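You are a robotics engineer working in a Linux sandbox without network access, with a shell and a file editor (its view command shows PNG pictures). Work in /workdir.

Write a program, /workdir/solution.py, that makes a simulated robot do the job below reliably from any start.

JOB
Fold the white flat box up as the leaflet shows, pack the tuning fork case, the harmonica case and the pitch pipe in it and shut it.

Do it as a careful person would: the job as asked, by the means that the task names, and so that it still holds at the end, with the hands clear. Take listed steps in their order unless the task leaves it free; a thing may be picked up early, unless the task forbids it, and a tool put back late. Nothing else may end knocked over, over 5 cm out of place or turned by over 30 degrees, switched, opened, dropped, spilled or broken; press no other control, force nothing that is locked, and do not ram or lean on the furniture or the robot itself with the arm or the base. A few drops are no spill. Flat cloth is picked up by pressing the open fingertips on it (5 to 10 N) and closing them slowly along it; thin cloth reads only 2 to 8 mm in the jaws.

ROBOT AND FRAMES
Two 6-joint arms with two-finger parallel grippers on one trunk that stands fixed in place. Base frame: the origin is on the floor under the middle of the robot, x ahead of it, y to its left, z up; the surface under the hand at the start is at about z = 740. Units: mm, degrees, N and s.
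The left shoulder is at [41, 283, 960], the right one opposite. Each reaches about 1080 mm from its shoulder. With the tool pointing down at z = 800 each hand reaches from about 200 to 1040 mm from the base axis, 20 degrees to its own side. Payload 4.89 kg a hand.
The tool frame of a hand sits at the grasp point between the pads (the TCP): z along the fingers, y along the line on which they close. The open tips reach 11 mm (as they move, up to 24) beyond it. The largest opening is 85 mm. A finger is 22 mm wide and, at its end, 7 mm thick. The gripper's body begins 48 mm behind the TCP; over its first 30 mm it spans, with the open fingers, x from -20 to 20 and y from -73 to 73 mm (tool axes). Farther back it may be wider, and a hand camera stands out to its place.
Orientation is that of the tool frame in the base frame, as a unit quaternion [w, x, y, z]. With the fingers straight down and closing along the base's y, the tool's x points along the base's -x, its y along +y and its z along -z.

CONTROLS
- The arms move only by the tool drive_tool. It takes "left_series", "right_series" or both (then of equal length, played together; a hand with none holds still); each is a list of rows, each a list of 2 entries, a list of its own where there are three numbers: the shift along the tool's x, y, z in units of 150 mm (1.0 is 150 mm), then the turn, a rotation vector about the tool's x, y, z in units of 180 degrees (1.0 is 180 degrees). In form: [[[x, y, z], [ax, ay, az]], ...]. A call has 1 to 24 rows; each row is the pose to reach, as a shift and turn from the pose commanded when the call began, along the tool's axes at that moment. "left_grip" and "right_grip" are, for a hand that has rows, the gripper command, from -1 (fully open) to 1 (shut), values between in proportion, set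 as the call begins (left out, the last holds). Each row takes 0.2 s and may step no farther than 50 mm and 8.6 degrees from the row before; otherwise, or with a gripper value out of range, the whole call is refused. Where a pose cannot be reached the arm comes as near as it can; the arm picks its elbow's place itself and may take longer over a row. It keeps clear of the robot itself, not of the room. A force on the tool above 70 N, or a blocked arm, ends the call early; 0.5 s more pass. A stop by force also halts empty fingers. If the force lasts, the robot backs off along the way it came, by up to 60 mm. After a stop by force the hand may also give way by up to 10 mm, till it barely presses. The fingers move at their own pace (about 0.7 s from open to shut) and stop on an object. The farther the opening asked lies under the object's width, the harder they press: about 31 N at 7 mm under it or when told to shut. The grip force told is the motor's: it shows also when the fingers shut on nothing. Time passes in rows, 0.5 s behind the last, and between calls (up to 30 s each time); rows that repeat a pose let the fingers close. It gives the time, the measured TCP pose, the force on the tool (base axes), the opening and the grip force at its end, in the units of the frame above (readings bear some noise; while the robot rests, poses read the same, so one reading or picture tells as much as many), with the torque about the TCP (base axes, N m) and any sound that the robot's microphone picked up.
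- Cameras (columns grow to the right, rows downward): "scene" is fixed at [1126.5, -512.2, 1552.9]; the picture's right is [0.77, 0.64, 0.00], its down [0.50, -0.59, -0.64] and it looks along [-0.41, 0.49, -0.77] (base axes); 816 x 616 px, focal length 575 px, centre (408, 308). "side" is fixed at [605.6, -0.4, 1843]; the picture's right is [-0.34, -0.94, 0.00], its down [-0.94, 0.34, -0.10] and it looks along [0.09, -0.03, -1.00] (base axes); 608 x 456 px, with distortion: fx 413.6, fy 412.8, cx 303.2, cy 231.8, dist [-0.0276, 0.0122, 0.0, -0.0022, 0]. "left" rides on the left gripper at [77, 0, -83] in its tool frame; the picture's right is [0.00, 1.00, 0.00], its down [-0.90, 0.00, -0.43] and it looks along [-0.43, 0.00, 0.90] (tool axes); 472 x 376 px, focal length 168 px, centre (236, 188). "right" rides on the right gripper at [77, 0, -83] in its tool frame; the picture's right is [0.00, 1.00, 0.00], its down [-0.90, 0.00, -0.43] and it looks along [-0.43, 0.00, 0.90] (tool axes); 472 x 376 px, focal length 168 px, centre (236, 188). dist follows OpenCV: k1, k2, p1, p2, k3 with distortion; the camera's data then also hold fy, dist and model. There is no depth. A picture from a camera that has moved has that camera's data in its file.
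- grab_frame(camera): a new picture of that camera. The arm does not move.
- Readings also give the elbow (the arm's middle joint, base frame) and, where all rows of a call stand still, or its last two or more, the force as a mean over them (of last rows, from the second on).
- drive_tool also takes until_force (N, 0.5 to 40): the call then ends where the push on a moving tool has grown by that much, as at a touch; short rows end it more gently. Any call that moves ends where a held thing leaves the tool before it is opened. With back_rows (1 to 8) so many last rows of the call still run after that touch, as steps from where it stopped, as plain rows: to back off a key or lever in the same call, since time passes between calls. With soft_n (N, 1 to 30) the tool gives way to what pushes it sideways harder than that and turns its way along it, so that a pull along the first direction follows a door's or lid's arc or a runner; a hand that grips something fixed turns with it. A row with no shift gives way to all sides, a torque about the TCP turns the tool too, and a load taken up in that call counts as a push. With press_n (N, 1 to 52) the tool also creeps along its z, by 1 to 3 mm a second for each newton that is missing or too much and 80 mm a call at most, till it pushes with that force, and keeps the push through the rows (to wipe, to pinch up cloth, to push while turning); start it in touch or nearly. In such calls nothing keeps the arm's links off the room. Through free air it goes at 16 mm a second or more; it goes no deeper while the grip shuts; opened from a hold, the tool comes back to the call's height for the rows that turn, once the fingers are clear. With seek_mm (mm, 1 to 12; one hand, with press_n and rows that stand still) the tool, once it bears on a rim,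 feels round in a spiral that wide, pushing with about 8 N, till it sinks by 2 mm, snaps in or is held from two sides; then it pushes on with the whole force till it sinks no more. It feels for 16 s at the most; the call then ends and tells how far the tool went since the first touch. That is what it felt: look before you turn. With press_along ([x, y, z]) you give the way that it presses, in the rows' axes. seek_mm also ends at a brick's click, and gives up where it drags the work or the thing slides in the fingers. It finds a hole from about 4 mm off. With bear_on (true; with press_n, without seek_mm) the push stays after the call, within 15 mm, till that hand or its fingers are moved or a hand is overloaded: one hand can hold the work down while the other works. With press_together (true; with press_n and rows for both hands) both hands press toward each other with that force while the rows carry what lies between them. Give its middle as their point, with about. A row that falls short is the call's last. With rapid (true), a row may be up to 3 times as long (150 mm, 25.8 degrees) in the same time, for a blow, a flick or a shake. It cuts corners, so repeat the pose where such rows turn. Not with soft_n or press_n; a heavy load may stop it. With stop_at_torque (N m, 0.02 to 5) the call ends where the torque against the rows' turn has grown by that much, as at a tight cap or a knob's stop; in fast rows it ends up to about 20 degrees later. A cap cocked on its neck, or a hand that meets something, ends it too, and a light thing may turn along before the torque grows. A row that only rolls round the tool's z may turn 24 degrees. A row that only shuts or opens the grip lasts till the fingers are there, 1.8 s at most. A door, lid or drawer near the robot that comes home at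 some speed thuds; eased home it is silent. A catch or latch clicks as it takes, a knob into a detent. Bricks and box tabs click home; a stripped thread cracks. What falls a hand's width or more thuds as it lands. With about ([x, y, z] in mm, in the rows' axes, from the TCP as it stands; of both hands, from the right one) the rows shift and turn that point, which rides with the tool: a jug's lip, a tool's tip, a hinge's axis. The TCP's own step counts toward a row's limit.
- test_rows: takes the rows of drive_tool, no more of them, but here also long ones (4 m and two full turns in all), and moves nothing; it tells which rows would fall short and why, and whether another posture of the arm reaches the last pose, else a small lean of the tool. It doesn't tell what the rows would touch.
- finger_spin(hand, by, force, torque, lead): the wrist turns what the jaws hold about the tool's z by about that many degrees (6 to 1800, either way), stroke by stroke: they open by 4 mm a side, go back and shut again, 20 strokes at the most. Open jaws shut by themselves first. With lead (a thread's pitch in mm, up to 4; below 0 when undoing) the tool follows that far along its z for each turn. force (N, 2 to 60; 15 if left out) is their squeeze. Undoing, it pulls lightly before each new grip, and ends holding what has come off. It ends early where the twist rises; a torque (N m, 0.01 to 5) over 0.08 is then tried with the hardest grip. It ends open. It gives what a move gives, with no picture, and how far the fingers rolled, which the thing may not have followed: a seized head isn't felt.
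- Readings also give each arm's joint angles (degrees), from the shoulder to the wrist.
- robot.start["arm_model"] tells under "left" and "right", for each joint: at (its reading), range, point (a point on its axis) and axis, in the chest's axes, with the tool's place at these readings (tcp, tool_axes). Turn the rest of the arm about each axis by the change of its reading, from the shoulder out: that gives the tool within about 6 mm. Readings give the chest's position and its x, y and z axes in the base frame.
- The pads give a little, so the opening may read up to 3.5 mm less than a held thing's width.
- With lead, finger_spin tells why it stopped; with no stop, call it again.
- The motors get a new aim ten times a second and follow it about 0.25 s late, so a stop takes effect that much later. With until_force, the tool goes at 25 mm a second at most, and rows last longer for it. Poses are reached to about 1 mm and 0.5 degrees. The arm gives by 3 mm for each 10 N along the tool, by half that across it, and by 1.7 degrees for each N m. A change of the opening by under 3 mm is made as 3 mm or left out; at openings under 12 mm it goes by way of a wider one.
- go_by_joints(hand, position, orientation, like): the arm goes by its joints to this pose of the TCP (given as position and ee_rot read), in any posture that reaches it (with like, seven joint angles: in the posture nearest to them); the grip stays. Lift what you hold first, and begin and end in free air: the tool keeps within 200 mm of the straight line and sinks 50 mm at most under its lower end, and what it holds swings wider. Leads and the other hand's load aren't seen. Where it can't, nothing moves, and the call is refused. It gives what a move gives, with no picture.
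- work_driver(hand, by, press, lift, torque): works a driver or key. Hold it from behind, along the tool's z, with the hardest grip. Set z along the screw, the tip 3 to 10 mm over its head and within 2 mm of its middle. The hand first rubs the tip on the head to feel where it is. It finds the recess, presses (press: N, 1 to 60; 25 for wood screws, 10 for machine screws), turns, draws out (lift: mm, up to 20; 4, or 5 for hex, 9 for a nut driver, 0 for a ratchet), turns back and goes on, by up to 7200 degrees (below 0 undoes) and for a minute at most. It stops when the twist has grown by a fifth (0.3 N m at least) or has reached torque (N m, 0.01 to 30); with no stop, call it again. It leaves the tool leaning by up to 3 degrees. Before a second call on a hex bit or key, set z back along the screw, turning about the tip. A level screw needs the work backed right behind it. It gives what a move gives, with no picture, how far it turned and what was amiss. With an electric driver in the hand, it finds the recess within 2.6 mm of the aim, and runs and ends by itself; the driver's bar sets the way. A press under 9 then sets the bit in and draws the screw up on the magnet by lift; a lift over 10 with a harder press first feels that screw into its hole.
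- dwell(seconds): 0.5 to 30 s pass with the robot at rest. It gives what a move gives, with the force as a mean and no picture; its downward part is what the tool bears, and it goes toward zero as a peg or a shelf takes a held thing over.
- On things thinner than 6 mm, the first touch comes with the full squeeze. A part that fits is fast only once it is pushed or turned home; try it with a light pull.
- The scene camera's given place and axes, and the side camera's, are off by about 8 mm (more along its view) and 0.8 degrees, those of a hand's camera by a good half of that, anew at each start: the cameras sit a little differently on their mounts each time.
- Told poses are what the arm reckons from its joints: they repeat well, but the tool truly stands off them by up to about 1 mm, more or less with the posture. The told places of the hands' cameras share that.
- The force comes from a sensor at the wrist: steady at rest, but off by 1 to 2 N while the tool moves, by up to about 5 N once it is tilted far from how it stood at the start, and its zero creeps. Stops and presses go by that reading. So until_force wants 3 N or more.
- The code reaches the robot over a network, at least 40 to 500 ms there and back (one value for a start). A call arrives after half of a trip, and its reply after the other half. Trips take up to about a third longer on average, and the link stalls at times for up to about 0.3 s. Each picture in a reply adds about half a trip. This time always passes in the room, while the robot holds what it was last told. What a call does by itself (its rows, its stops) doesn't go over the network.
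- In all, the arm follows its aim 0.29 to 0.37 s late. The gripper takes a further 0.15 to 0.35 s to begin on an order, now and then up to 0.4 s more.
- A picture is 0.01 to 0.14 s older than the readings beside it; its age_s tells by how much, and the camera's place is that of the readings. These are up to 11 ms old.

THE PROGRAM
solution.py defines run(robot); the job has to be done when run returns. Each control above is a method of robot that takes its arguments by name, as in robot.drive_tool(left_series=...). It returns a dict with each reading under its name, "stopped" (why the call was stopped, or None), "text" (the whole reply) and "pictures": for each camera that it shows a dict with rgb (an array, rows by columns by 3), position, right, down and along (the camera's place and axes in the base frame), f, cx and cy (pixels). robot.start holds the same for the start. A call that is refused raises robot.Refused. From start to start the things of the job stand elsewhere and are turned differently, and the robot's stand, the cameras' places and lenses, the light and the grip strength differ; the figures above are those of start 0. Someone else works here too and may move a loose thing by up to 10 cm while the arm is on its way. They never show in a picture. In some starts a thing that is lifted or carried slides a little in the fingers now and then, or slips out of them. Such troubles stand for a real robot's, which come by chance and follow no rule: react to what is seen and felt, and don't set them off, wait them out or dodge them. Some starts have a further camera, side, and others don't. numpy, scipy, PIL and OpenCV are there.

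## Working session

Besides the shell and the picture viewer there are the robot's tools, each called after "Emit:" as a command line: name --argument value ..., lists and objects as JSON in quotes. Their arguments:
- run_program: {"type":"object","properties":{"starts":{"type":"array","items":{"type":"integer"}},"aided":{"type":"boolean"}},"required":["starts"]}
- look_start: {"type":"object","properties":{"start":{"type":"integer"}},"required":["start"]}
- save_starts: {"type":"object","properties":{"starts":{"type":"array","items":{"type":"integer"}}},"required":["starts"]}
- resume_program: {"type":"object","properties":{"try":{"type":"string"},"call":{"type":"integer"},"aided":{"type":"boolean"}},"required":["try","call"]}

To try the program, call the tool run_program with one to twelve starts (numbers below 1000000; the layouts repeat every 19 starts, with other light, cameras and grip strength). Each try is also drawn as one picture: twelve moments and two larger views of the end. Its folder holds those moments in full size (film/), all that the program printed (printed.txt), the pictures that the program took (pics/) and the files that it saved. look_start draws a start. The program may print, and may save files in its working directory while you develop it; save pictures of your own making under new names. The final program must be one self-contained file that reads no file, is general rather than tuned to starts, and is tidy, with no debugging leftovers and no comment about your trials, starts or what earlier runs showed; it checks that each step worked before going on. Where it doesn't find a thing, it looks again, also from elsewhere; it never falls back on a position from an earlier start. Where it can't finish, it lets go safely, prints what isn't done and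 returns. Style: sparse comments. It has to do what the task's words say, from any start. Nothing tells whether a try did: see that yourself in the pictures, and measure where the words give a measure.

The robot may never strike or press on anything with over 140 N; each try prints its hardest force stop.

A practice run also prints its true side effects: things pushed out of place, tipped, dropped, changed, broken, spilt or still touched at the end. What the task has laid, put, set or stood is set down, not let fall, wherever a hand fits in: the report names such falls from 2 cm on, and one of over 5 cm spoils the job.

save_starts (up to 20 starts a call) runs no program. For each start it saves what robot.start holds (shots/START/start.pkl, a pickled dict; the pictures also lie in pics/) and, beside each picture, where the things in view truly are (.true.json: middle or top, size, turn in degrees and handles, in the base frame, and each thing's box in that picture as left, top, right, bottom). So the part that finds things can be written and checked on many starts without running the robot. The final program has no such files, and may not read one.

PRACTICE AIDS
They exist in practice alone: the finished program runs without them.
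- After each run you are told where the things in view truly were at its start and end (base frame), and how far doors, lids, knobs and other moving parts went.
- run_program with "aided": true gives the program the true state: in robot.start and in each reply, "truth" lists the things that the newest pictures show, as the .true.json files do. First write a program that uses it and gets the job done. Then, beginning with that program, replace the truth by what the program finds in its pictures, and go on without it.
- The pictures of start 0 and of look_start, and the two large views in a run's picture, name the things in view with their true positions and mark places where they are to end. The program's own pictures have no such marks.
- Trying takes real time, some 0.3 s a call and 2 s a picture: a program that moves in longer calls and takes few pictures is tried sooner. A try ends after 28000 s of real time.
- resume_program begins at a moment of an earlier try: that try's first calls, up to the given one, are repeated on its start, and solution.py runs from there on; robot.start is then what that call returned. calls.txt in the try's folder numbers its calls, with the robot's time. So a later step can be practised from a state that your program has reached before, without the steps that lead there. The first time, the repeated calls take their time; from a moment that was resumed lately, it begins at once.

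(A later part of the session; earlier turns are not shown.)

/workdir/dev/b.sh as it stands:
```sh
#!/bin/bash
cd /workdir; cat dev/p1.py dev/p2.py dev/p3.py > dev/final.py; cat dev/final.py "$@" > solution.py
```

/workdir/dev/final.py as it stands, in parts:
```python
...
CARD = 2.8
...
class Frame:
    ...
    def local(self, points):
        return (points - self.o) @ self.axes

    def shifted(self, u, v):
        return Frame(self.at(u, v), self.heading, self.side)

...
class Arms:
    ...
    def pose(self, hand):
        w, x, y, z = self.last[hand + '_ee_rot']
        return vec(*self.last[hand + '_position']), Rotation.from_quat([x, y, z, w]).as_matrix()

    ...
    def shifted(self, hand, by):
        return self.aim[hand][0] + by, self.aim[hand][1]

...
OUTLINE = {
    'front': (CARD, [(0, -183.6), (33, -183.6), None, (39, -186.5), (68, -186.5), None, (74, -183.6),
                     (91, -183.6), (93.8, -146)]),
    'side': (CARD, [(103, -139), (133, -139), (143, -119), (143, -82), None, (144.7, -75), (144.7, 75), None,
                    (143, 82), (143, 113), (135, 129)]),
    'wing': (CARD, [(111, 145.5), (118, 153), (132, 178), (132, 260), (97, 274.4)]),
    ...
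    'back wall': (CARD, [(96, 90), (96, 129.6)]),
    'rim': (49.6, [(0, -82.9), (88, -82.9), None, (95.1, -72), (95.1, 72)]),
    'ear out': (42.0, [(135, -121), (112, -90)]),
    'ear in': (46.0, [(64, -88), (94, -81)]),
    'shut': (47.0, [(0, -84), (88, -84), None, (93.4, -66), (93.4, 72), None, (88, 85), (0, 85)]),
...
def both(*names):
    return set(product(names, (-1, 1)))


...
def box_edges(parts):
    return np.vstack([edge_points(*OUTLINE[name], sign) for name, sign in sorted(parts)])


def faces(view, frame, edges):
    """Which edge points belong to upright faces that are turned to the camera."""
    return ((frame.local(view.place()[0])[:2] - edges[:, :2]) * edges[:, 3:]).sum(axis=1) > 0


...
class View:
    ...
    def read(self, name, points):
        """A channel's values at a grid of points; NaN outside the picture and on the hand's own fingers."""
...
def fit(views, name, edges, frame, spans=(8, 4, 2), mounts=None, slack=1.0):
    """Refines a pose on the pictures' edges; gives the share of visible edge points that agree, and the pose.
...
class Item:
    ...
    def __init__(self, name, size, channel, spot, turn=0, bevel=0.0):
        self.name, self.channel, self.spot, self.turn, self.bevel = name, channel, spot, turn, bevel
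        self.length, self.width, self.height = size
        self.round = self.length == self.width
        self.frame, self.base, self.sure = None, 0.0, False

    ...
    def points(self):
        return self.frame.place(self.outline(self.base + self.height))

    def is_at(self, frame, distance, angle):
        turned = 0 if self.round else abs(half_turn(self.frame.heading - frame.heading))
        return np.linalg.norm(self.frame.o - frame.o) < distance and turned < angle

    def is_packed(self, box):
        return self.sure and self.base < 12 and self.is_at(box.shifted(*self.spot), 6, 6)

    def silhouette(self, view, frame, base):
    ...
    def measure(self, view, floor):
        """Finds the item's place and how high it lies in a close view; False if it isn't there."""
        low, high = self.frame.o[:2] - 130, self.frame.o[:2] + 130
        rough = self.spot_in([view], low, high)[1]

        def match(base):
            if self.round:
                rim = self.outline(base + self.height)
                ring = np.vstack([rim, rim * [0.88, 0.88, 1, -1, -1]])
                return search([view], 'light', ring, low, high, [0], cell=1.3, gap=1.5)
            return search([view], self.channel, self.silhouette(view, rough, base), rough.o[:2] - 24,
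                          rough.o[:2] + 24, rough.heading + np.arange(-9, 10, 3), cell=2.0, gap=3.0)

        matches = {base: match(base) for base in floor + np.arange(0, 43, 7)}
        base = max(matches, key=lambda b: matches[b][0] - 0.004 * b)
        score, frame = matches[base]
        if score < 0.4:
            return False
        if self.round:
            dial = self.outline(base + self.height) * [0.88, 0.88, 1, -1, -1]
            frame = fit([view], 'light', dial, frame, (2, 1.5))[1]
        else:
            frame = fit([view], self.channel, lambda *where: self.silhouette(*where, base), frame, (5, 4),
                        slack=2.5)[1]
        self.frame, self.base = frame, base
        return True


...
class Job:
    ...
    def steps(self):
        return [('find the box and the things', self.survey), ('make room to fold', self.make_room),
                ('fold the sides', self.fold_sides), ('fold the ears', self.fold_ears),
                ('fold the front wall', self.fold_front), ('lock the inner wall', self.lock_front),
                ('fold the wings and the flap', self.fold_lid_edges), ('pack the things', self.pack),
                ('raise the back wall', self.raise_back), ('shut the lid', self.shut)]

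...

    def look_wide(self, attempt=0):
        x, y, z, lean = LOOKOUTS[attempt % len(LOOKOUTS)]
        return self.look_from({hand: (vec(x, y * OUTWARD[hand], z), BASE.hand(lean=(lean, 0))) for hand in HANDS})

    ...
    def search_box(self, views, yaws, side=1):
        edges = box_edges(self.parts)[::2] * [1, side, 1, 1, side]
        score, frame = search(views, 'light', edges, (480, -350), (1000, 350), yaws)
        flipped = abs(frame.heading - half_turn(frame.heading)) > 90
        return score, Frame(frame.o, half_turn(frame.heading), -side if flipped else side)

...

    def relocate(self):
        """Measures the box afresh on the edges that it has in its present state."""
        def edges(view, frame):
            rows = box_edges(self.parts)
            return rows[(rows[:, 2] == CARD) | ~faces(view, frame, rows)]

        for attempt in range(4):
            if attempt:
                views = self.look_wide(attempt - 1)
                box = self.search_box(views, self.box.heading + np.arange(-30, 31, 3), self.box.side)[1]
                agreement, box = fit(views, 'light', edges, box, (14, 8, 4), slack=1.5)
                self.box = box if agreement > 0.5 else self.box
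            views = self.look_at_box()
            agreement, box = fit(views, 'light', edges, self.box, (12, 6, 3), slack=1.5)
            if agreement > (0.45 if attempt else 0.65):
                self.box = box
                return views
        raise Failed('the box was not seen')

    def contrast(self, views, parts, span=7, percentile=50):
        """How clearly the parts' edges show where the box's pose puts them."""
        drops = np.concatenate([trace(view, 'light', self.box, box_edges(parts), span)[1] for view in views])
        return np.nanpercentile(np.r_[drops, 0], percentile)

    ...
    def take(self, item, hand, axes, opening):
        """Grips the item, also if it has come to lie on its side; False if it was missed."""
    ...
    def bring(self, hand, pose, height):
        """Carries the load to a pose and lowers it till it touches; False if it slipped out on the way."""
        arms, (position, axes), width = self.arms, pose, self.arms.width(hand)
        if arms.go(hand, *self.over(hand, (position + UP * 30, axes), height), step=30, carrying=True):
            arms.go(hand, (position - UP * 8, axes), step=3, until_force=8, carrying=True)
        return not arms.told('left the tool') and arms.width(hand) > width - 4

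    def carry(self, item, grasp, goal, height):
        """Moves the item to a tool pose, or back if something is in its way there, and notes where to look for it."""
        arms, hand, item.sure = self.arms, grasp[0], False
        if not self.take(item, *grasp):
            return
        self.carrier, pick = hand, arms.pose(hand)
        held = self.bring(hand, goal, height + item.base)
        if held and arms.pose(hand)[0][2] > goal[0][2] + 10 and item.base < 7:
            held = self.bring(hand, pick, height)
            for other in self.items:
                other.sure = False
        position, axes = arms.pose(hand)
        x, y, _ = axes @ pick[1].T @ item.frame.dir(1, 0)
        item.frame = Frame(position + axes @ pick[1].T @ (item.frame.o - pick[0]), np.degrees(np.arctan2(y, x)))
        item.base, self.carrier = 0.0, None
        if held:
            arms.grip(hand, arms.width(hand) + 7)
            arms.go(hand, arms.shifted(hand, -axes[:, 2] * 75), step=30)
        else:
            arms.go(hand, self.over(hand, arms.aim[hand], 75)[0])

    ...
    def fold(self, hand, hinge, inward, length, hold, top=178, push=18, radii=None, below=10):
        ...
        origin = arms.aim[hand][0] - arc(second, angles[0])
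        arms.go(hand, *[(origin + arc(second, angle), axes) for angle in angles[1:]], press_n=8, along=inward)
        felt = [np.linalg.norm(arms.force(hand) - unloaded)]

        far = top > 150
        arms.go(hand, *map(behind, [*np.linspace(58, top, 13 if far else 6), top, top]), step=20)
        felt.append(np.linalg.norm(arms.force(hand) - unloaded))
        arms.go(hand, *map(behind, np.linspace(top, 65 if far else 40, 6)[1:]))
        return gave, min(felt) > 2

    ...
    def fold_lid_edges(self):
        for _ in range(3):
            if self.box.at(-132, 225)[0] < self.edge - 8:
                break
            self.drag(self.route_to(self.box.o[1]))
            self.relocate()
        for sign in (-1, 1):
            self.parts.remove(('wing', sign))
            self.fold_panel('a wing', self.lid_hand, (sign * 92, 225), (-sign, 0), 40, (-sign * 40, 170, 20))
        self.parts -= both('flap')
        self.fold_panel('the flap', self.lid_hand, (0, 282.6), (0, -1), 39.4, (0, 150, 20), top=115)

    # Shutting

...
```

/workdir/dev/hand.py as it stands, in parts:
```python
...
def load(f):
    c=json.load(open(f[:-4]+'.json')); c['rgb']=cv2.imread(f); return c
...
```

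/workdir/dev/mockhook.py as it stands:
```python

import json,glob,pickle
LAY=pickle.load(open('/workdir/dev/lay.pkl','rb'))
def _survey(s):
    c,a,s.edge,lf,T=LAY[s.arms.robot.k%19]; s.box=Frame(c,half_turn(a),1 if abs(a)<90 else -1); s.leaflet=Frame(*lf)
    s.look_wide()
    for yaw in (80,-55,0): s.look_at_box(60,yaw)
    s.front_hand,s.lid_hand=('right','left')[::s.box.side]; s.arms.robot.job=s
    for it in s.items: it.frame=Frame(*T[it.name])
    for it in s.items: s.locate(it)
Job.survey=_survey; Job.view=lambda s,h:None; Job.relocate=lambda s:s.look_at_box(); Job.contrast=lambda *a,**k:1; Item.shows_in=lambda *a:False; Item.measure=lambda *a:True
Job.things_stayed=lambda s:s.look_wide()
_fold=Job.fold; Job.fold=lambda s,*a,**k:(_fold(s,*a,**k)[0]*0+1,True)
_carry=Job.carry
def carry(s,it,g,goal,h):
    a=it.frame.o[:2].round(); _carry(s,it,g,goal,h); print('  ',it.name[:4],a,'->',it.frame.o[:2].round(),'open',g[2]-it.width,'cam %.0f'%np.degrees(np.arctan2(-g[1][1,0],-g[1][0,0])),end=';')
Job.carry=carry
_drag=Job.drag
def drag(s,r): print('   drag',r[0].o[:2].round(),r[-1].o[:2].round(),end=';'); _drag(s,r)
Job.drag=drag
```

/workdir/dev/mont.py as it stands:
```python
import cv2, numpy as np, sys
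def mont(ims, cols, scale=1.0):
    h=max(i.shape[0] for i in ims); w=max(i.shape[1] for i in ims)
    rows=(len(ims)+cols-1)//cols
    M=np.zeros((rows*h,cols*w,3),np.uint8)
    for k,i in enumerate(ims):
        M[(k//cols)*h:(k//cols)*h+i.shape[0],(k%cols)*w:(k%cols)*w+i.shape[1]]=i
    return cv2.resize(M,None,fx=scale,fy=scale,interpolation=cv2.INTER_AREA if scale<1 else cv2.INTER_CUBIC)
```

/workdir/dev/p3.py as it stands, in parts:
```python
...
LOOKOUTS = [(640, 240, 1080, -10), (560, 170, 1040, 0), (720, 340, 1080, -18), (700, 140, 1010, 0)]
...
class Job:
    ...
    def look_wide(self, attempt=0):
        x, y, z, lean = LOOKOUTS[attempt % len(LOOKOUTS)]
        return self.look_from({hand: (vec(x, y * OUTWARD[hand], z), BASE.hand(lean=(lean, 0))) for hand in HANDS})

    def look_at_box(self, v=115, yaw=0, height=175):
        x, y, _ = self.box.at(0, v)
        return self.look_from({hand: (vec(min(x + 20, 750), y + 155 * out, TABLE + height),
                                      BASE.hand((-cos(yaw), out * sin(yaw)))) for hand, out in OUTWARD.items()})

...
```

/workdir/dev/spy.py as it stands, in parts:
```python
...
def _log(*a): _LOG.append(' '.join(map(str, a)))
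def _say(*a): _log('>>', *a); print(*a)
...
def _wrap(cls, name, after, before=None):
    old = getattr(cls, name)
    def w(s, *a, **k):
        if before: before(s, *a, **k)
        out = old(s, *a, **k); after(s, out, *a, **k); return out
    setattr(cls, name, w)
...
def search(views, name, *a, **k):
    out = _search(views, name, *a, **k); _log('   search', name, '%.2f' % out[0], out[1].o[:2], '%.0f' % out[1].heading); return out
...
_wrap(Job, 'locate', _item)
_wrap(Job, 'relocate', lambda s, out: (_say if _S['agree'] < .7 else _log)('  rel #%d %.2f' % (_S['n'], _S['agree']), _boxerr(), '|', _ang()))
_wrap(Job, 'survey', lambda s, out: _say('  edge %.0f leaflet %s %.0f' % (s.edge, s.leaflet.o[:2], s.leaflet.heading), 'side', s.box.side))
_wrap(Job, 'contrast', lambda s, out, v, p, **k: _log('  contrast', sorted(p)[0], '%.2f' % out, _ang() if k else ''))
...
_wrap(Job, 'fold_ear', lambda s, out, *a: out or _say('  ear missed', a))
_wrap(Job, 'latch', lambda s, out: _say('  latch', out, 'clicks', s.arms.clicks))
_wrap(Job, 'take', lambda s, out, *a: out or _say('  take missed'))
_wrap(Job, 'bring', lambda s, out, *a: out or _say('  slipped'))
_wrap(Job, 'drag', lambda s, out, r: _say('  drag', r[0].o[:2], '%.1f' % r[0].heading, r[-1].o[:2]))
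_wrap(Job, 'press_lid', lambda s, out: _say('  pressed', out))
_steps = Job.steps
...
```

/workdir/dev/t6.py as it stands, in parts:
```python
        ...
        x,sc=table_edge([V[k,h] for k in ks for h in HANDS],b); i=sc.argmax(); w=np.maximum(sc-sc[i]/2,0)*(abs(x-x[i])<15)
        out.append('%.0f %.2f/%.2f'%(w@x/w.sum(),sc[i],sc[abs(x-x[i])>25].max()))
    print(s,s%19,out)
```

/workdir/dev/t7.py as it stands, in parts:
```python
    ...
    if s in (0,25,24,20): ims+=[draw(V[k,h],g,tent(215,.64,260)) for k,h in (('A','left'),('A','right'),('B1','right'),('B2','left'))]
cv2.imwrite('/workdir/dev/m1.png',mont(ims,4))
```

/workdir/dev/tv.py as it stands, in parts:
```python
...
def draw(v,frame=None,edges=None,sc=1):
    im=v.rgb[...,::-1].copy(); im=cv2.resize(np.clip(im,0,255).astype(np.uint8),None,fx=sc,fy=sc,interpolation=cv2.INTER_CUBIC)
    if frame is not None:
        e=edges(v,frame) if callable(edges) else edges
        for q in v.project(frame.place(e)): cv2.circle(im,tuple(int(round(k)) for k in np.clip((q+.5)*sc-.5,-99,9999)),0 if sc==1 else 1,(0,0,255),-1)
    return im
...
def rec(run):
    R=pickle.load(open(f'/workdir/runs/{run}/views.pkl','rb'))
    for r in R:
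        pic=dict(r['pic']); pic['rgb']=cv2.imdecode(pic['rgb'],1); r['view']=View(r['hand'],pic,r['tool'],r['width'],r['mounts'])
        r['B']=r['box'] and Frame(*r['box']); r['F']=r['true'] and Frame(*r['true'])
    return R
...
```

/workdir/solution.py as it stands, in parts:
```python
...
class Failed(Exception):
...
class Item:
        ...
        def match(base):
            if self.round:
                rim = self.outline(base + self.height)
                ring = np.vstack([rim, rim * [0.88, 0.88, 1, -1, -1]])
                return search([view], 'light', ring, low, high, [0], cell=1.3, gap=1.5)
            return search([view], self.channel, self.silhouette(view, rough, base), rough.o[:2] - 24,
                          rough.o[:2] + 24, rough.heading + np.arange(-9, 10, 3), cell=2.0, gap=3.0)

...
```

View /workdir/runs/034_start44/film.png

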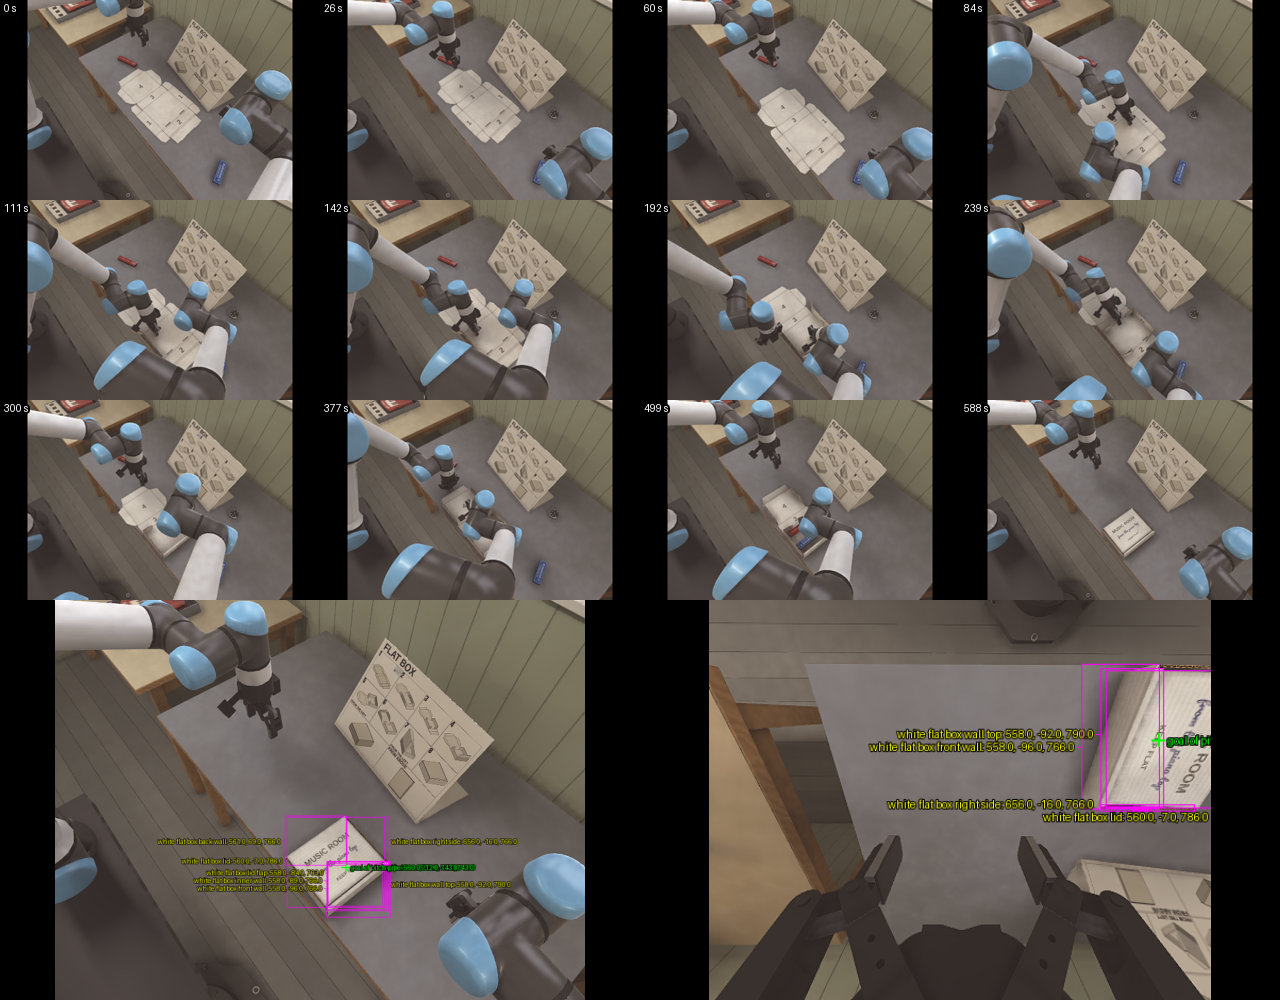

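```bash
cd /workdir; cat > dev/t8.py <<'E'
exec(open('/workdir/dev/final.py').read()); exec(open('/workdir/dev/tv.py').read().split('\n',2)[2])
np.set_printoptions(precision=2)
class R0:
    start=pickle.load(open('/workdir/shots/0/start.pkl','rb'))
E
sed -i '1s/.*/import sys,json,glob,pickle,time; sys.path.insert(0,"\/workdir\/dev"); exec(open("\/workdir\/dev\/final.py").read()); exec(open("\/workdir\/dev\/tv.py").read().split("\\n",2)[2])/' dev/t8.py; cp dev/t8.py dev/tj.py; cat > dev/t8.py <<'E'
exec(open('/workdir/dev/tj.py').read())
ims=[]
for run in ['033_start%d'%k for k in (0,4,5,14)]+['034_start%d'%k for k in (55,42,43,46,52,44)]:
    A=rec(run); R=[r for r in A if ('side',1) not in r['parts'] and 'relocate' in r['where']]
    k=[i for i,r in enumerate(R) if 'fold_ears' in r['where']][0]
    J=Job(R0); out=[]
    for pair in (R[k-2:k],R[k:k+2]):
        J.box=pair[0]['B']; V=[r['view'] for r in pair]; fr=V[0 if J.box.side<0 else 1:][:1]
        out.append(' '.join('%.2f/%.2f'%(J.contrast(V,[('ear out',s)]),J.contrast(V,[('ear in',s)],percentile=70)) for s in (-1,1)))
    print(run[9:],'unfolded out/in',out[0],' folded',out[1],end=' ')
    if run=='034_start43': ims=[draw(r['view'],r['B'],box_edges(both('ear in','ear out')),2) for r in R[k:k+2]]
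    W=[r for r in A if 'look_wide' in r['where'] and ('rim',1) in r['parts']]
    for pair in zip(W[::2],W[1::2]):
        J.parts=pair[0]['parts']; J.box=pair[0]['B']; V=[r['view'] for r in pair]
        def edges(view, frame):
            rows = box_edges(J.parts); return rows[(rows[:, 2] == CARD) | ~faces(view, frame, rows)]
        sc,b=J.search_box(V,J.box.heading+np.arange(-30,31,3),J.box.side); ag,b=fit(V,'light',edges,b,(14,8,4),slack=1.5)
        print('| wide %.2f %.2f'%(sc,ag),J.box.local(b.o)[:2].round(),end=' ')
    print()
cv2.imwrite('/workdir/dev/m1.png',np.hstack(ims))
E
python3 dev/t8.py
```

```text
0 unfolded out/in 0.38/0.03 0.17/0.05  folded 0.02/0.38 0.01/0.28 | wide 0.48 0.60 [-15. 172.] 
4 unfolded out/in 0.49/0.03 0.08/0.11  folded 0.09/0.56 0.00/0.54 
5 unfolded out/in 0.35/0.03 0.35/0.06  folded 0.05/0.31 0.02/0.24 
14 unfolded out/in 0.40/0.02 0.13/0.07  folded 0.04/0.43 0.00/0.30 
55 unfolded out/in 0.30/0.03 0.21/0.07  folded 0.06/0.26 0.00/0.32 | wide 0.79 0.96 [-1.  0.] | wide 0.42 0.39 [-16. 186.] 
42 unfolded out/in 0.48/0.04 0.25/0.08  folded 0.06/0.50 0.00/0.39 | wide 0.84 0.87 [0. 0.] | wide 0.53 0.60 [-11. 163.] 
43 unfolded out/in 0.34/0.02 0.30/0.06  folded 0.12/0.23 0.00/0.09 | wide 0.80 0.94 [0. 0.] | wide 0.53 0.34 [-17. 110.] 
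46 unfolded out/in 0.56/0.03 0.26/0.09  folded 0.03/0.49 -0.00/0.35 | wide 0.79 0.96 [-1. -1.] | wide 0.55 0.39 [-20. 164.] 
52 unfolded out/in 0.63/0.02 0.15/0.09  folded 0.04/0.81 0.01/0.31 | wide 0.82 0.95 [-0. -0.] | wide 0.55 0.51 [ -8. 163.] 
44 unfolded out/in 0.64/0.03 0.24/0.08  folded 0.08/0.51 0.01/0.38 | wide 0.60 0.91 [ 1. -0.] | wide 0.52 0.66 [ -9. 170.] 
```

View /workdir/dev/m1.png

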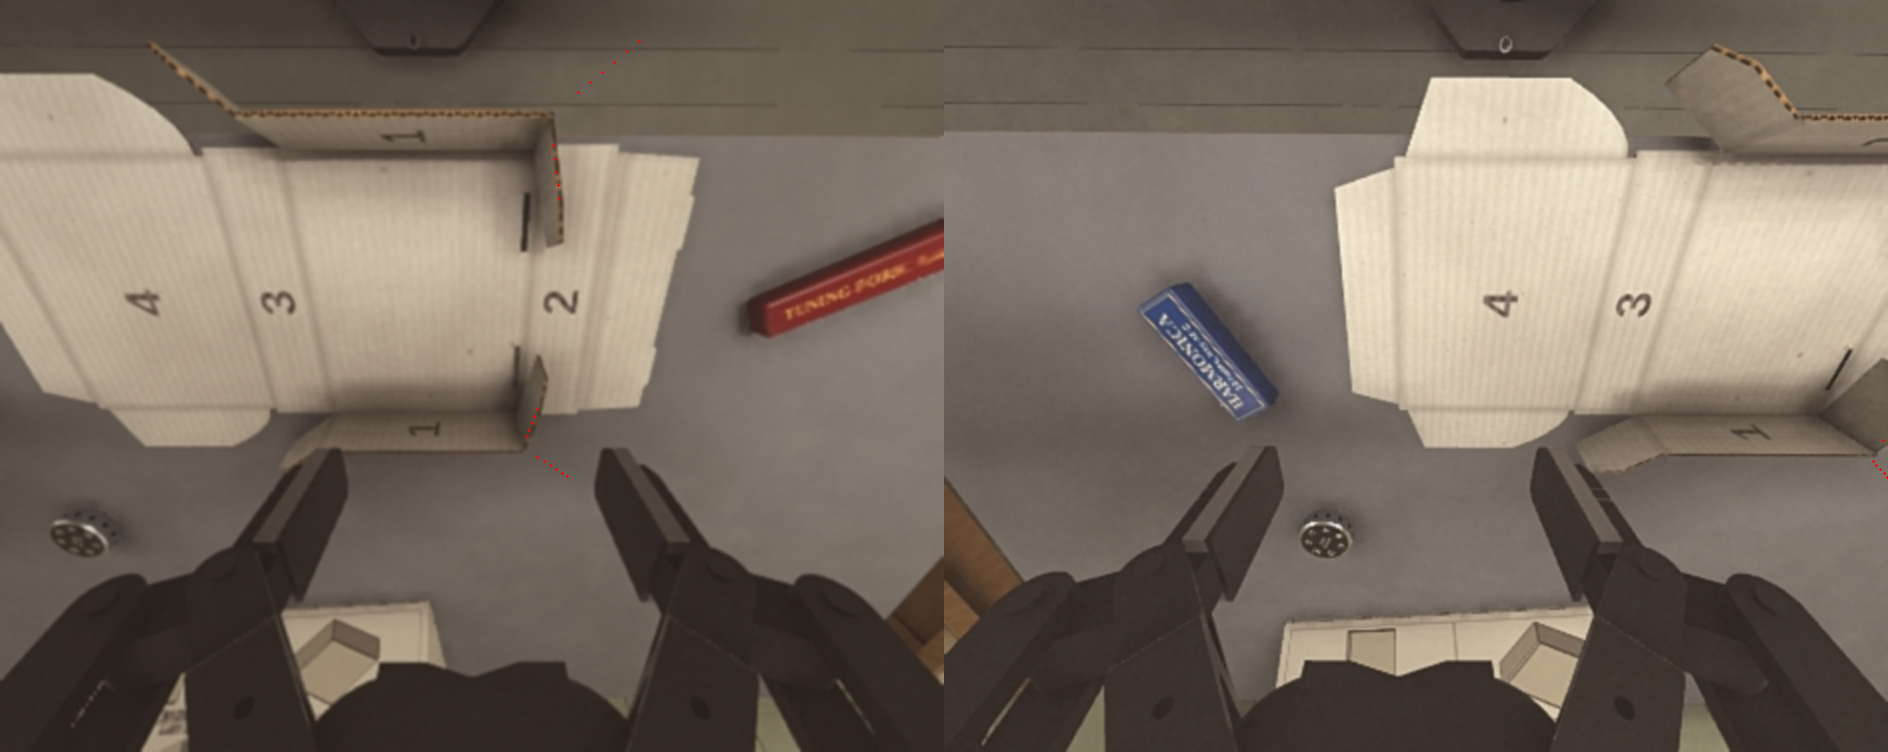

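```bash
cd /workdir; cat > dev/t8.py <<'E'
exec(open('/workdir/dev/tj.py').read())
OUTLINE['ear in']=(46.0,[(84,-83),(58,-89.5)])
OUTLINE['raised flap']=(34.0,[(74,305),(0,305)])
OUTLINE['rim']=(49.6, [(0, -82.9), (88, -82.9), None, (95.1, -25), (95.1, 45)])
rng=np.random.default_rng(0)
for run in ['033_start%d'%k for k in (0,4,5,14)]+['034_start%d'%k for k in (55,42,43,46,52,44)]:
    A=rec(run); R=[r for r in A if ('side',1) not in r['parts'] and 'relocate' in r['where']]
    k=[i for i,r in enumerate(R) if 'fold_ears' in r['where']][0]
    J=Job(R0); out=[]
    for pair in (R[k-2:k],R[k:k+2]):
        J.box=pair[0]['B']; V=[r['view'] for r in pair]
        out.append(' '.join('%.2f/%.2f'%(J.contrast(V,[('ear out',s)],percentile=70),J.contrast(V,[('ear in',s)],percentile=70)) for s in (-1,1)))
    print(run[9:],'unfolded out/in',out[0],' folded',out[1])
    def edges(view, frame):
        rows = box_edges(J.parts); return rows[(rows[:, 2] == CARD) | ~faces(view, frame, rows)]
    def parts(r): return r['parts'] if ('flap',1) in r['parts'] else r['parts']|both('raised flap')
    W=[r for r in A if 'look_wide' in r['where'] and ('rim',1) in r['parts']]
    for pair in zip(W[::2],W[1::2]):
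        J.parts=parts(pair[0]); J.box=pair[0]['B']; V=[r['view'] for r in pair]
        sc,b=J.search_box(V,J.box.heading+np.arange(-30,31,3),J.box.side); ag,b=fit(V,'light',edges,b,(14,8,4),slack=1.5)
        print('   | wide %.2f %.2f'%(sc,ag),J.box.local(b.o)[:2].round(),end=' ')
    W=[r for r in R if ('rim',1) in r['parts']]
    for pair in list(zip(W[::2],W[1::2]))[::3]+list(zip(W[::2],W[1::2]))[-1:]:
        J.parts=parts(pair[0]); J.box=pair[0]['B']; V=[r['view'] for r in pair]
        ag,b=fit(V,'light',edges,J.box,(12,6,3),slack=1.5); worst=0
        for d in [(0,30),(0,-30),(0,60),(0,-60),(0,95),(0,-95),(30,0),(-30,0),(-60,0),(60,0)]:
            a2,b2=fit(V,'light',edges,J.box.shifted(*d),(12,6,3),slack=1.5)
            if np.linalg.norm(b2.o-b.o)>4: worst=max(worst,a2)
        print('| %.2f (%.2f)'%(ag,worst),b.local(pair[1]['F'].o)[:2].round(1),end=' ')
    if W: print()
E
python3 dev/t8.py
```

```text
0 unfolded out/in 0.46/0.03 0.27/0.04  folded 0.04/0.47 0.01/0.22
   | wide 0.62 0.95 [-0. -0.] | 0.99 (0.41) [ 1.3 -0.7] | 0.97 (0.62) [1.  0.3] | 0.97 (0.56) [1.1 0.4] | 0.95 (0.55) [ 1.3 -0. ] 
4 unfolded out/in 0.57/0.05 0.25/0.05  folded 0.12/0.69 0.01/0.49
5 unfolded out/in 0.39/0.04 0.37/0.07  folded 0.09/0.61 0.02/0.42
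14 unfolded out/in 0.42/0.03 0.17/0.04  folded 0.10/0.40 0.00/0.25
55 unfolded out/in 0.33/0.03 0.22/0.04  folded 0.07/0.36 0.00/0.18
   | wide 0.91 0.99 [-1.  0.]    | wide 0.58 0.93 [-1. -0.] | 1.00 (0.40) [0.2 0.1] | 0.99 (0.61) [-0.1  1. ] | 0.91 (0.61) [-0.1  1. ] | 0.91 (0.59) [0.5 1. ] 
42 unfolded out/in 0.49/0.04 0.28/0.05  folded 0.15/0.50 0.01/0.29
   | wide 0.91 0.93 [0. 0.]    | wide 0.69 0.77 [ 0. -1.] | 0.99 (0.32) [ 0.2 -0.8] | 0.98 (0.62) [0.1 0.3] | 0.94 (0.60) [0.3 0.4] | 0.94 (0.54) [0.2 0.1] 
43 unfolded out/in 0.42/0.04 0.33/0.06  folded 0.12/0.64 0.01/0.42
   | wide 0.89 0.98 [0. 0.]    | wide 0.69 0.48 [12. -1.] | 0.99 (0.38) [ 1.2 -0.7] | 0.96 (0.63) [0.8 0.4] | 0.97 (0.61) [0.9 0.4] | 0.95 (0.60) [0.8 0.6] 
46 unfolded out/in 0.62/0.04 0.33/0.05  folded 0.05/0.55 0.00/0.38
   | wide 0.90 0.98 [-0. -1.]    | wide 0.64 0.95 [-1. -1.] | 0.99 (0.39) [-0.7 -0.7] | 0.97 (0.63) [-0.6  0.3] | 0.97 (0.67) [-0.4  0.3] | 0.97 (0.60) [-0.6  0.4] 
52 unfolded out/in 0.82/0.03 0.30/0.05  folded 0.15/0.84 0.01/0.17
   | wide 0.91 0.98 [-0. -0.]    | wide 0.69 0.83 [-1. -0.] | 1.00 (0.41) [ 0.4 -0.5] | 0.99 (0.66) [0.2 0.5] | 0.99 (0.66) [0.2 0.7] | 0.95 (0.61) [0.2 0.5] 
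44 unfolded out/in 0.79/0.05 0.33/0.05  folded 0.13/0.58 0.01/0.41
   | wide 0.67 0.97 [ 1. -0.]    | wide 0.60 0.52 [16.  0.] | 0.99 (0.40) [1.4 0.7] | 0.98 (0.65) [1.  1.7] | 0.97 (0.65) [1.  1.7] | 0.97 (0.61) [1.2 1.8] 
```

```bash
cd /workdir; python3 - <<'E'
def rep(a,b):
    global p
    assert p.count(a)==1,a
    p=p.replace(a,b)
p=open('dev/p2.py').read()
rep("(46.0, [(64, -88), (94, -81)])","(46.0, [(84, -83), (58, -89.5)])")
rep("None, (95.1, -72), (95.1, 72)]),\n","None, (95.1, -25), (95.1, 45)]),\n    'raised flap': (34.0, [(74, 304.3), (0, 304.3)]),\n")
rep("self.frame, self.base, self.sure = None, 0.0, False","self.frame, self.base, self.sure, self.astray = None, 0.0, False, False")
rep('''        return self.sure and self.base < 12 and self.is_at(box.shifted(*self.spot), 6, 6)
''','''        return (self.sure and self.base < 12 and self.is_at(box.shifted(*self.spot), 6, 6)
                and np.abs(box.local(self.points())[:, 0]).max() < 88)
''')
rep('''"""Finds the item's place and how high it lies in a close view; False if it isn't there."""''','''"""Finds the item in a close view, and after a mishap how high it lies; False if it isn't there."""''')
rep("for base in floor + np.arange(0, 43, 7)}","for base in floor + np.arange(0, 43 if self.astray else 1, 7)}")
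open('dev/p2.py','w').write(p)
p=open('dev/p3.py').read()
rep("if agreement > (0.45 if attempt else 0.65):","if agreement > (0.6 if attempt else 0.75):")
rep("self.box = box if agreement > 0.5 else self.box","self.box = box if agreement > 0.4 else self.box")
rep("fit(views, 'light', edges, self.box, (12, 6, 3), slack=1.5)","fit(views, 'light', edges, self.box, (20, 12, 6, 3)[not attempt:], slack=1.5)")
rep("span=7, percentile=50","span=7, percentile=70")
rep("return gave, min(felt) > 2","return gave, min(felt) > 1.6")
rep("(0, 150, 20), top=115)\n","(0, 150, 20), top=115)\n        self.parts |= both('raised flap')\n")
rep('''        arms, hand, item.sure = self.arms, grasp[0], False
        if not self.take(item, *grasp):
            return
        self.carrier, pick = hand, arms.pose(hand)
        held = self.bring(hand, goal, height + item.base)
        if held and arms.pose(hand)[0][2] > goal[0][2] + 10 and item.base < 7:
''','''        arms, hand = self.arms, grasp[0]
        item.sure, item.astray = False, True
        if not self.take(item, *grasp):
            return
        self.carrier, pick = hand, arms.pose(hand)
        held = self.bring(hand, goal, height + item.base)
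        item.astray = not held or arms.pose(hand)[0][2] > goal[0][2] + 10
        if held and item.astray and item.base < 7:
''')
open('dev/p3.py','w').write(p)
E
sed -i 's/(20, 12, 6, 3)\[not attempt:\], slack=1.5)/spans, slack=1.5)/; s/^            views = self.look_at_box()$/            views, spans = self.look_at_box(), (20, 12, 6, 3) if attempt else (12, 6, 3)/' dev/p3.py; grep -n "def relocate" -A20 dev/p3.py
dev/b.sh dev/mockhook.py; python3 dev/mock.py 3 16 | cut -c1-250; awk 'length>120' dev/final.py; dev/b.sh dev/spy.py
cat > dev/t8.py <<'E'
exec(open('/workdir/dev/tj.py').read())
for run in ['033_start0']+['034_start%d'%k for k in (55,42,43,46,52,44)]:
    A=rec(run); R=[r for r in A if 'relocate' in r['where']]; J=Job(R0)
    def edges(view, frame):
        rows = box_edges(J.parts); return rows[(rows[:, 2] == CARD) | ~faces(view, frame, rows)]
    out=[]
    for pair in list(zip(R[::2],R[1::2]))[-8:]:
        J.parts=pair[0]['parts']|(both('raised flap') if 'pack' in pair[0]['where'] else set()); B=pair[0]['B']; V=[r['view'] for r in pair]
        ag,b=fit(V,'light',edges,B,(12,6,3),slack=1.5); a2,b2=fit(V,'light',edges,B.shifted(15,0),(20,12,6,3),slack=1.5)
        out.append('%.2f/%.2f(%.0f)'%(ag,a2,np.linalg.norm(b.o-b2.o)))
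    print(run[9:],*out)
E
python3 dev/t8.py
```

```text
126:    def relocate(self):
127-        """Measures the box afresh on the edges that it has in its present state."""
128-        def edges(view, frame):
129-            rows = box_edges(self.parts)
130-            return rows[(rows[:, 2] == CARD) | ~faces(view, frame, rows)]
131-
132-        for attempt in range(4):
133-            if attempt:
134-                views = self.look_wide(attempt - 1)
135-                box = self.search_box(views, self.box.heading + np.arange(-30, 31, 3), self.box.side)[1]
136-                agreement, box = fit(views, 'light', edges, box, (14, 8, 4), slack=1.5)
137-                self.box = box if agreement > 0.4 else self.box
138-            views, spans = self.look_at_box(), (20, 12, 6, 3) if attempt else (12, 6, 3)
139-            agreement, box = fit(views, 'light', edges, self.box, spans, slack=1.5)
140-            if agreement > (0.6 if attempt else 0.75):
141-                self.box = box
142-                return views
143-        raise Failed('the box was not seen')
144-
145-    def contrast(self, views, parts, span=7, percentile=70):
146-        """How clearly the parts' edges show where the box's pose puts them."""
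start 3
   harm [ 746. -302.] -> [ 715. -360.] open 26 cam 59;   drag [706. -64.] [651. -60.];   tuni [860. 430.] -> [637.  -9.] open 26 cam -72;   harm [ 715. -360.] -> [620. -87.] open 26 cam 59;   pitc [ 854. -306.] -> [705. -59.] open 26 cam -0;The box i
 time 469 calls 228
start 16
   drag [692.  88.] [651.  80.];   tuni [834. 394.] -> [637.  29.] open 26 cam -66;   harm [ 972. -353.] -> [ 695. -360.] open 26 cam 76;   harm [ 695. -360.] -> [620. 107.] open 26 cam 76;   pitc [ 803. -354.] -> [705.  79.] open 26 cam 0;The box is
 time 473 calls 227
0 0.99/0.99(0) 0.98/0.98(0) 0.99/0.99(0) 0.97/0.97(0) 0.97/0.97(0) 0.96/0.96(0) 0.97/0.97(0) 0.94/0.94(0)
55 1.00/1.00(0) 0.99/0.99(0) 0.99/0.99(0) 0.99/0.53(17) 0.99/0.59(17) 0.96/0.61(17) 0.90/0.90(0) 0.91/0.59(17)
42 0.99/0.99(0) 0.99/0.99(0) 1.00/1.00(0) 0.98/0.51(18) 0.98/0.57(17) 0.98/0.60(18) 0.95/0.95(0) 0.93/0.93(0)
43 0.99/0.99(0) 0.98/0.98(0) 0.99/0.99(0) 0.97/0.97(0) 0.96/0.96(0) 0.96/0.96(0) 0.96/0.96(0) 0.95/0.95(0)
46 0.99/0.99(0) 0.98/0.98(0) 0.99/0.99(0) 0.97/0.97(0) 0.92/0.92(0) 0.97/0.97(0) 0.97/0.97(0) 0.97/0.97(0)
52 1.00/1.00(0) 0.99/0.99(0) 1.00/1.00(0) 1.00/1.00(0) 1.00/1.00(0) 0.99/0.99(0) 0.99/0.99(0) 0.96/0.96(0)
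44 0.99/0.99(0) 0.98/0.98(0) 0.99/0.99(0) 0.97/0.97(0) 0.97/0.97(0) 0.98/0.98(0) 0.97/0.97(0) 0.98/0.98(0)
```

```bash
cd /workdir; cat > dev/t8.py <<'E'
exec(open('/workdir/dev/tj.py').read())
for run in ['033_start0']+['034_start%d'%k for k in (55,42,43,46,52,44)]:
    A=rec(run); R=[r for r in A if 'relocate' in r['where']]; J=Job(R0)
    def edges(view, frame):
        rows = box_edges(J.parts); return rows[(rows[:, 2] == CARD) | ~faces(view, frame, rows)]
    out=[]
    for pair in list(zip(R[::2],R[1::2]))[-10:][::1]:
        J.parts=pair[0]['parts']|(both('raised flap') if 'pack' in pair[0]['where'] else set()); B=pair[0]['B']; V=[r['view'] for r in pair]
        ag,b=fit(V,'light',edges,B,(12,6,3),slack=1.5)
        sc,b2=J.search_box(V,B.heading+1.3+np.arange(-30,31,3),B.side); a2,b2=fit(V,'light',edges,b2,(12,6,3),slack=1.5)
        out.append('%.2f/%.2f(%.0f)'%(sc,a2,np.linalg.norm(b.o-b2.o)))
    print(run[9:],*out)
E
python3 dev/t8.py
```

```text
0 0.98/0.99(0) 0.97/0.99(0) 0.93/0.99(0) 0.90/0.98(0) 0.82/0.99(0) 0.73/0.97(0) 0.80/0.97(0) 0.76/0.96(0) 0.72/0.97(0) 0.69/0.94(0)
55 0.97/1.00(0) 0.97/1.00(0) 0.91/1.00(0) 0.86/0.99(0) 0.90/0.99(0) 0.93/0.99(0) 0.90/0.99(0) 0.86/0.96(0) 0.83/0.90(0) 0.79/0.91(0)
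42 0.98/1.00(0) 0.98/1.00(0) 0.97/0.99(0) 0.87/0.99(0) 0.80/1.00(0) 0.84/0.47(33) 0.81/0.58(35) 0.79/0.59(36) 0.79/0.56(35) 0.67/0.50(32)
43 1.00/1.00(0) 0.98/1.00(0) 0.87/0.99(0) 0.86/0.98(0) 0.89/0.99(0) 0.83/0.97(0) 0.84/0.96(0) 0.83/0.96(0) 0.79/0.96(0) 0.75/0.95(0)
46 1.00/1.00(0) 1.00/1.00(0) 0.90/0.99(0) 0.91/0.98(0) 0.86/0.99(0) 0.87/0.97(0) 0.88/0.92(0) 0.81/0.97(0) 0.78/0.97(0) 0.70/0.97(0)
52 0.97/0.98(0) 0.97/0.98(0) 0.93/1.00(0) 0.90/0.99(0) 0.88/1.00(0) 0.88/1.00(0) 0.85/1.00(0) 0.81/0.99(0) 0.75/0.99(0) 0.72/0.96(0)
44 1.00/1.00(0) 0.99/1.00(0) 0.90/0.99(0) 0.95/0.98(0) 0.90/0.99(0) 0.89/0.97(0) 0.90/0.97(0) 0.83/0.98(0) 0.79/0.97(0) 0.73/0.98(0)
```

```bash
cd /workdir; python3 - <<'E'
p=open('dev/p3.py').read()
i=p.index("    def relocate(self):"); j=p.index("    def contrast(self")
p=p[:i]+'''    def match_box(self, views, spans):
        """Fits the edges that the box has in its present state, from its last pose and from a fresh search."""
        def edges(view, frame):
            rows = box_edges(self.parts)
            return rows[(rows[:, 2] == CARD) | ~faces(view, frame, rows)]

        rough = self.search_box(views, self.box.heading + np.arange(-30, 31, 3), self.box.side)[1]
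        return max((fit(views, 'light', edges, box, spans, slack=1.5) for box in (self.box, rough)),
                   key=lambda match: match[0])

    def relocate(self):
        for attempt in range(len(LOOKOUTS)):
            if attempt:
                agreement, box = self.match_box(self.look_wide(attempt - 1), (14, 8, 4))
                self.box = box if agreement > 0.4 else self.box
            views = self.look_at_box()
            agreement, box = self.match_box(views, (12, 6, 3))
            if agreement > 0.72:
                self.box = box
                return views
        raise Failed('the box was not seen')

'''+p[j:]
open('dev/p3.py','w').write(p)
p=open('dev/spy.py').read()
p=p.replace("_wrap(Job, 'relocate',","_wrap(Job, 'match_box', lambda s, out, *a: _S.update(agree=out[0]))\n_wrap(Job, 'relocate',").replace("_S['agree'] < .7","_S['agree'] < .85")
p=p.replace("_say('  drag'","_log('  drag'").replace("_say('  edge","_log('  edge").replace("_say('  pressed', out)","(_log if out else _say)('  pressed', out)").replace("_say('  latch', out","(_log if out and s.arms.clicks == 2 else _say)('  latch', out")
open('dev/spy.py','w').write(p)
E
dev/b.sh dev/spy.py; cat > dev/t8.py <<'E'
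exec(open('/workdir/dev/tj.py').read())
for run in ['034_start%d'%k for k in (55,42,43)]:
    A=rec(run); R=[r for r in A if 'relocate' in r['where']]; J=Job(R0); out=[]; t=time.time()
    for pair in list(zip(R[::2],R[1::2])):
        J.parts=pair[0]['parts']|(both('raised flap') if 'pack' in pair[0]['where'] else set()); J.box=pair[0]['B']; V=[r['view'] for r in pair]
        ag,b=J.match_box(V,(12,6,3)); out.append('%.2f(%.1f)'%(ag,np.linalg.norm(b.o-pair[1]['F'].o)))
    print(run[9:],*out,round(time.time()-t,1))
E
python3 dev/t8.py; python3 -c "
import importlib.util
sp=importlib.util.spec_from_file_location('sol','/workdir/solution.py'); m=importlib.util.module_from_spec(sp); sp.loader.exec_module(m); print('ok')"
```

```text
55 1.00(0.7) 1.00(0.9) 1.00(0.7) 1.00(0.5) 1.00(0.1) 1.00(0.2) 1.00(0.2) 1.00(0.3) 1.00(0.2) 0.99(0.1) 0.99(0.3) 0.99(0.6) 0.99(0.7) 0.96(0.6) 0.90(0.8) 0.91(0.9) 3.1
42 1.00(1.0) 1.00(1.3) 1.00(1.3) 1.00(1.4) 1.00(1.5) 1.00(1.3) 1.00(1.3) 0.99(0.9) 0.99(0.8) 1.00(0.8) 0.98(0.3) 0.98(0.3) 0.98(0.3) 0.95(0.4) 0.93(0.2) 2.9
43 1.00(1.8) 1.00(1.8) 1.00(1.9) 1.00(1.6) 1.00(1.6) 1.00(1.5) 1.00(1.3) 1.00(1.4) 1.00(1.7) 1.00(1.4) 1.00(1.1) 0.99(1.4) 0.98(1.1) 0.99(1.2) 0.97(0.8) 0.96(0.9) 0.96(0.8) 0.96(0.9) 0.95(0.9) 3.9
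ok
```

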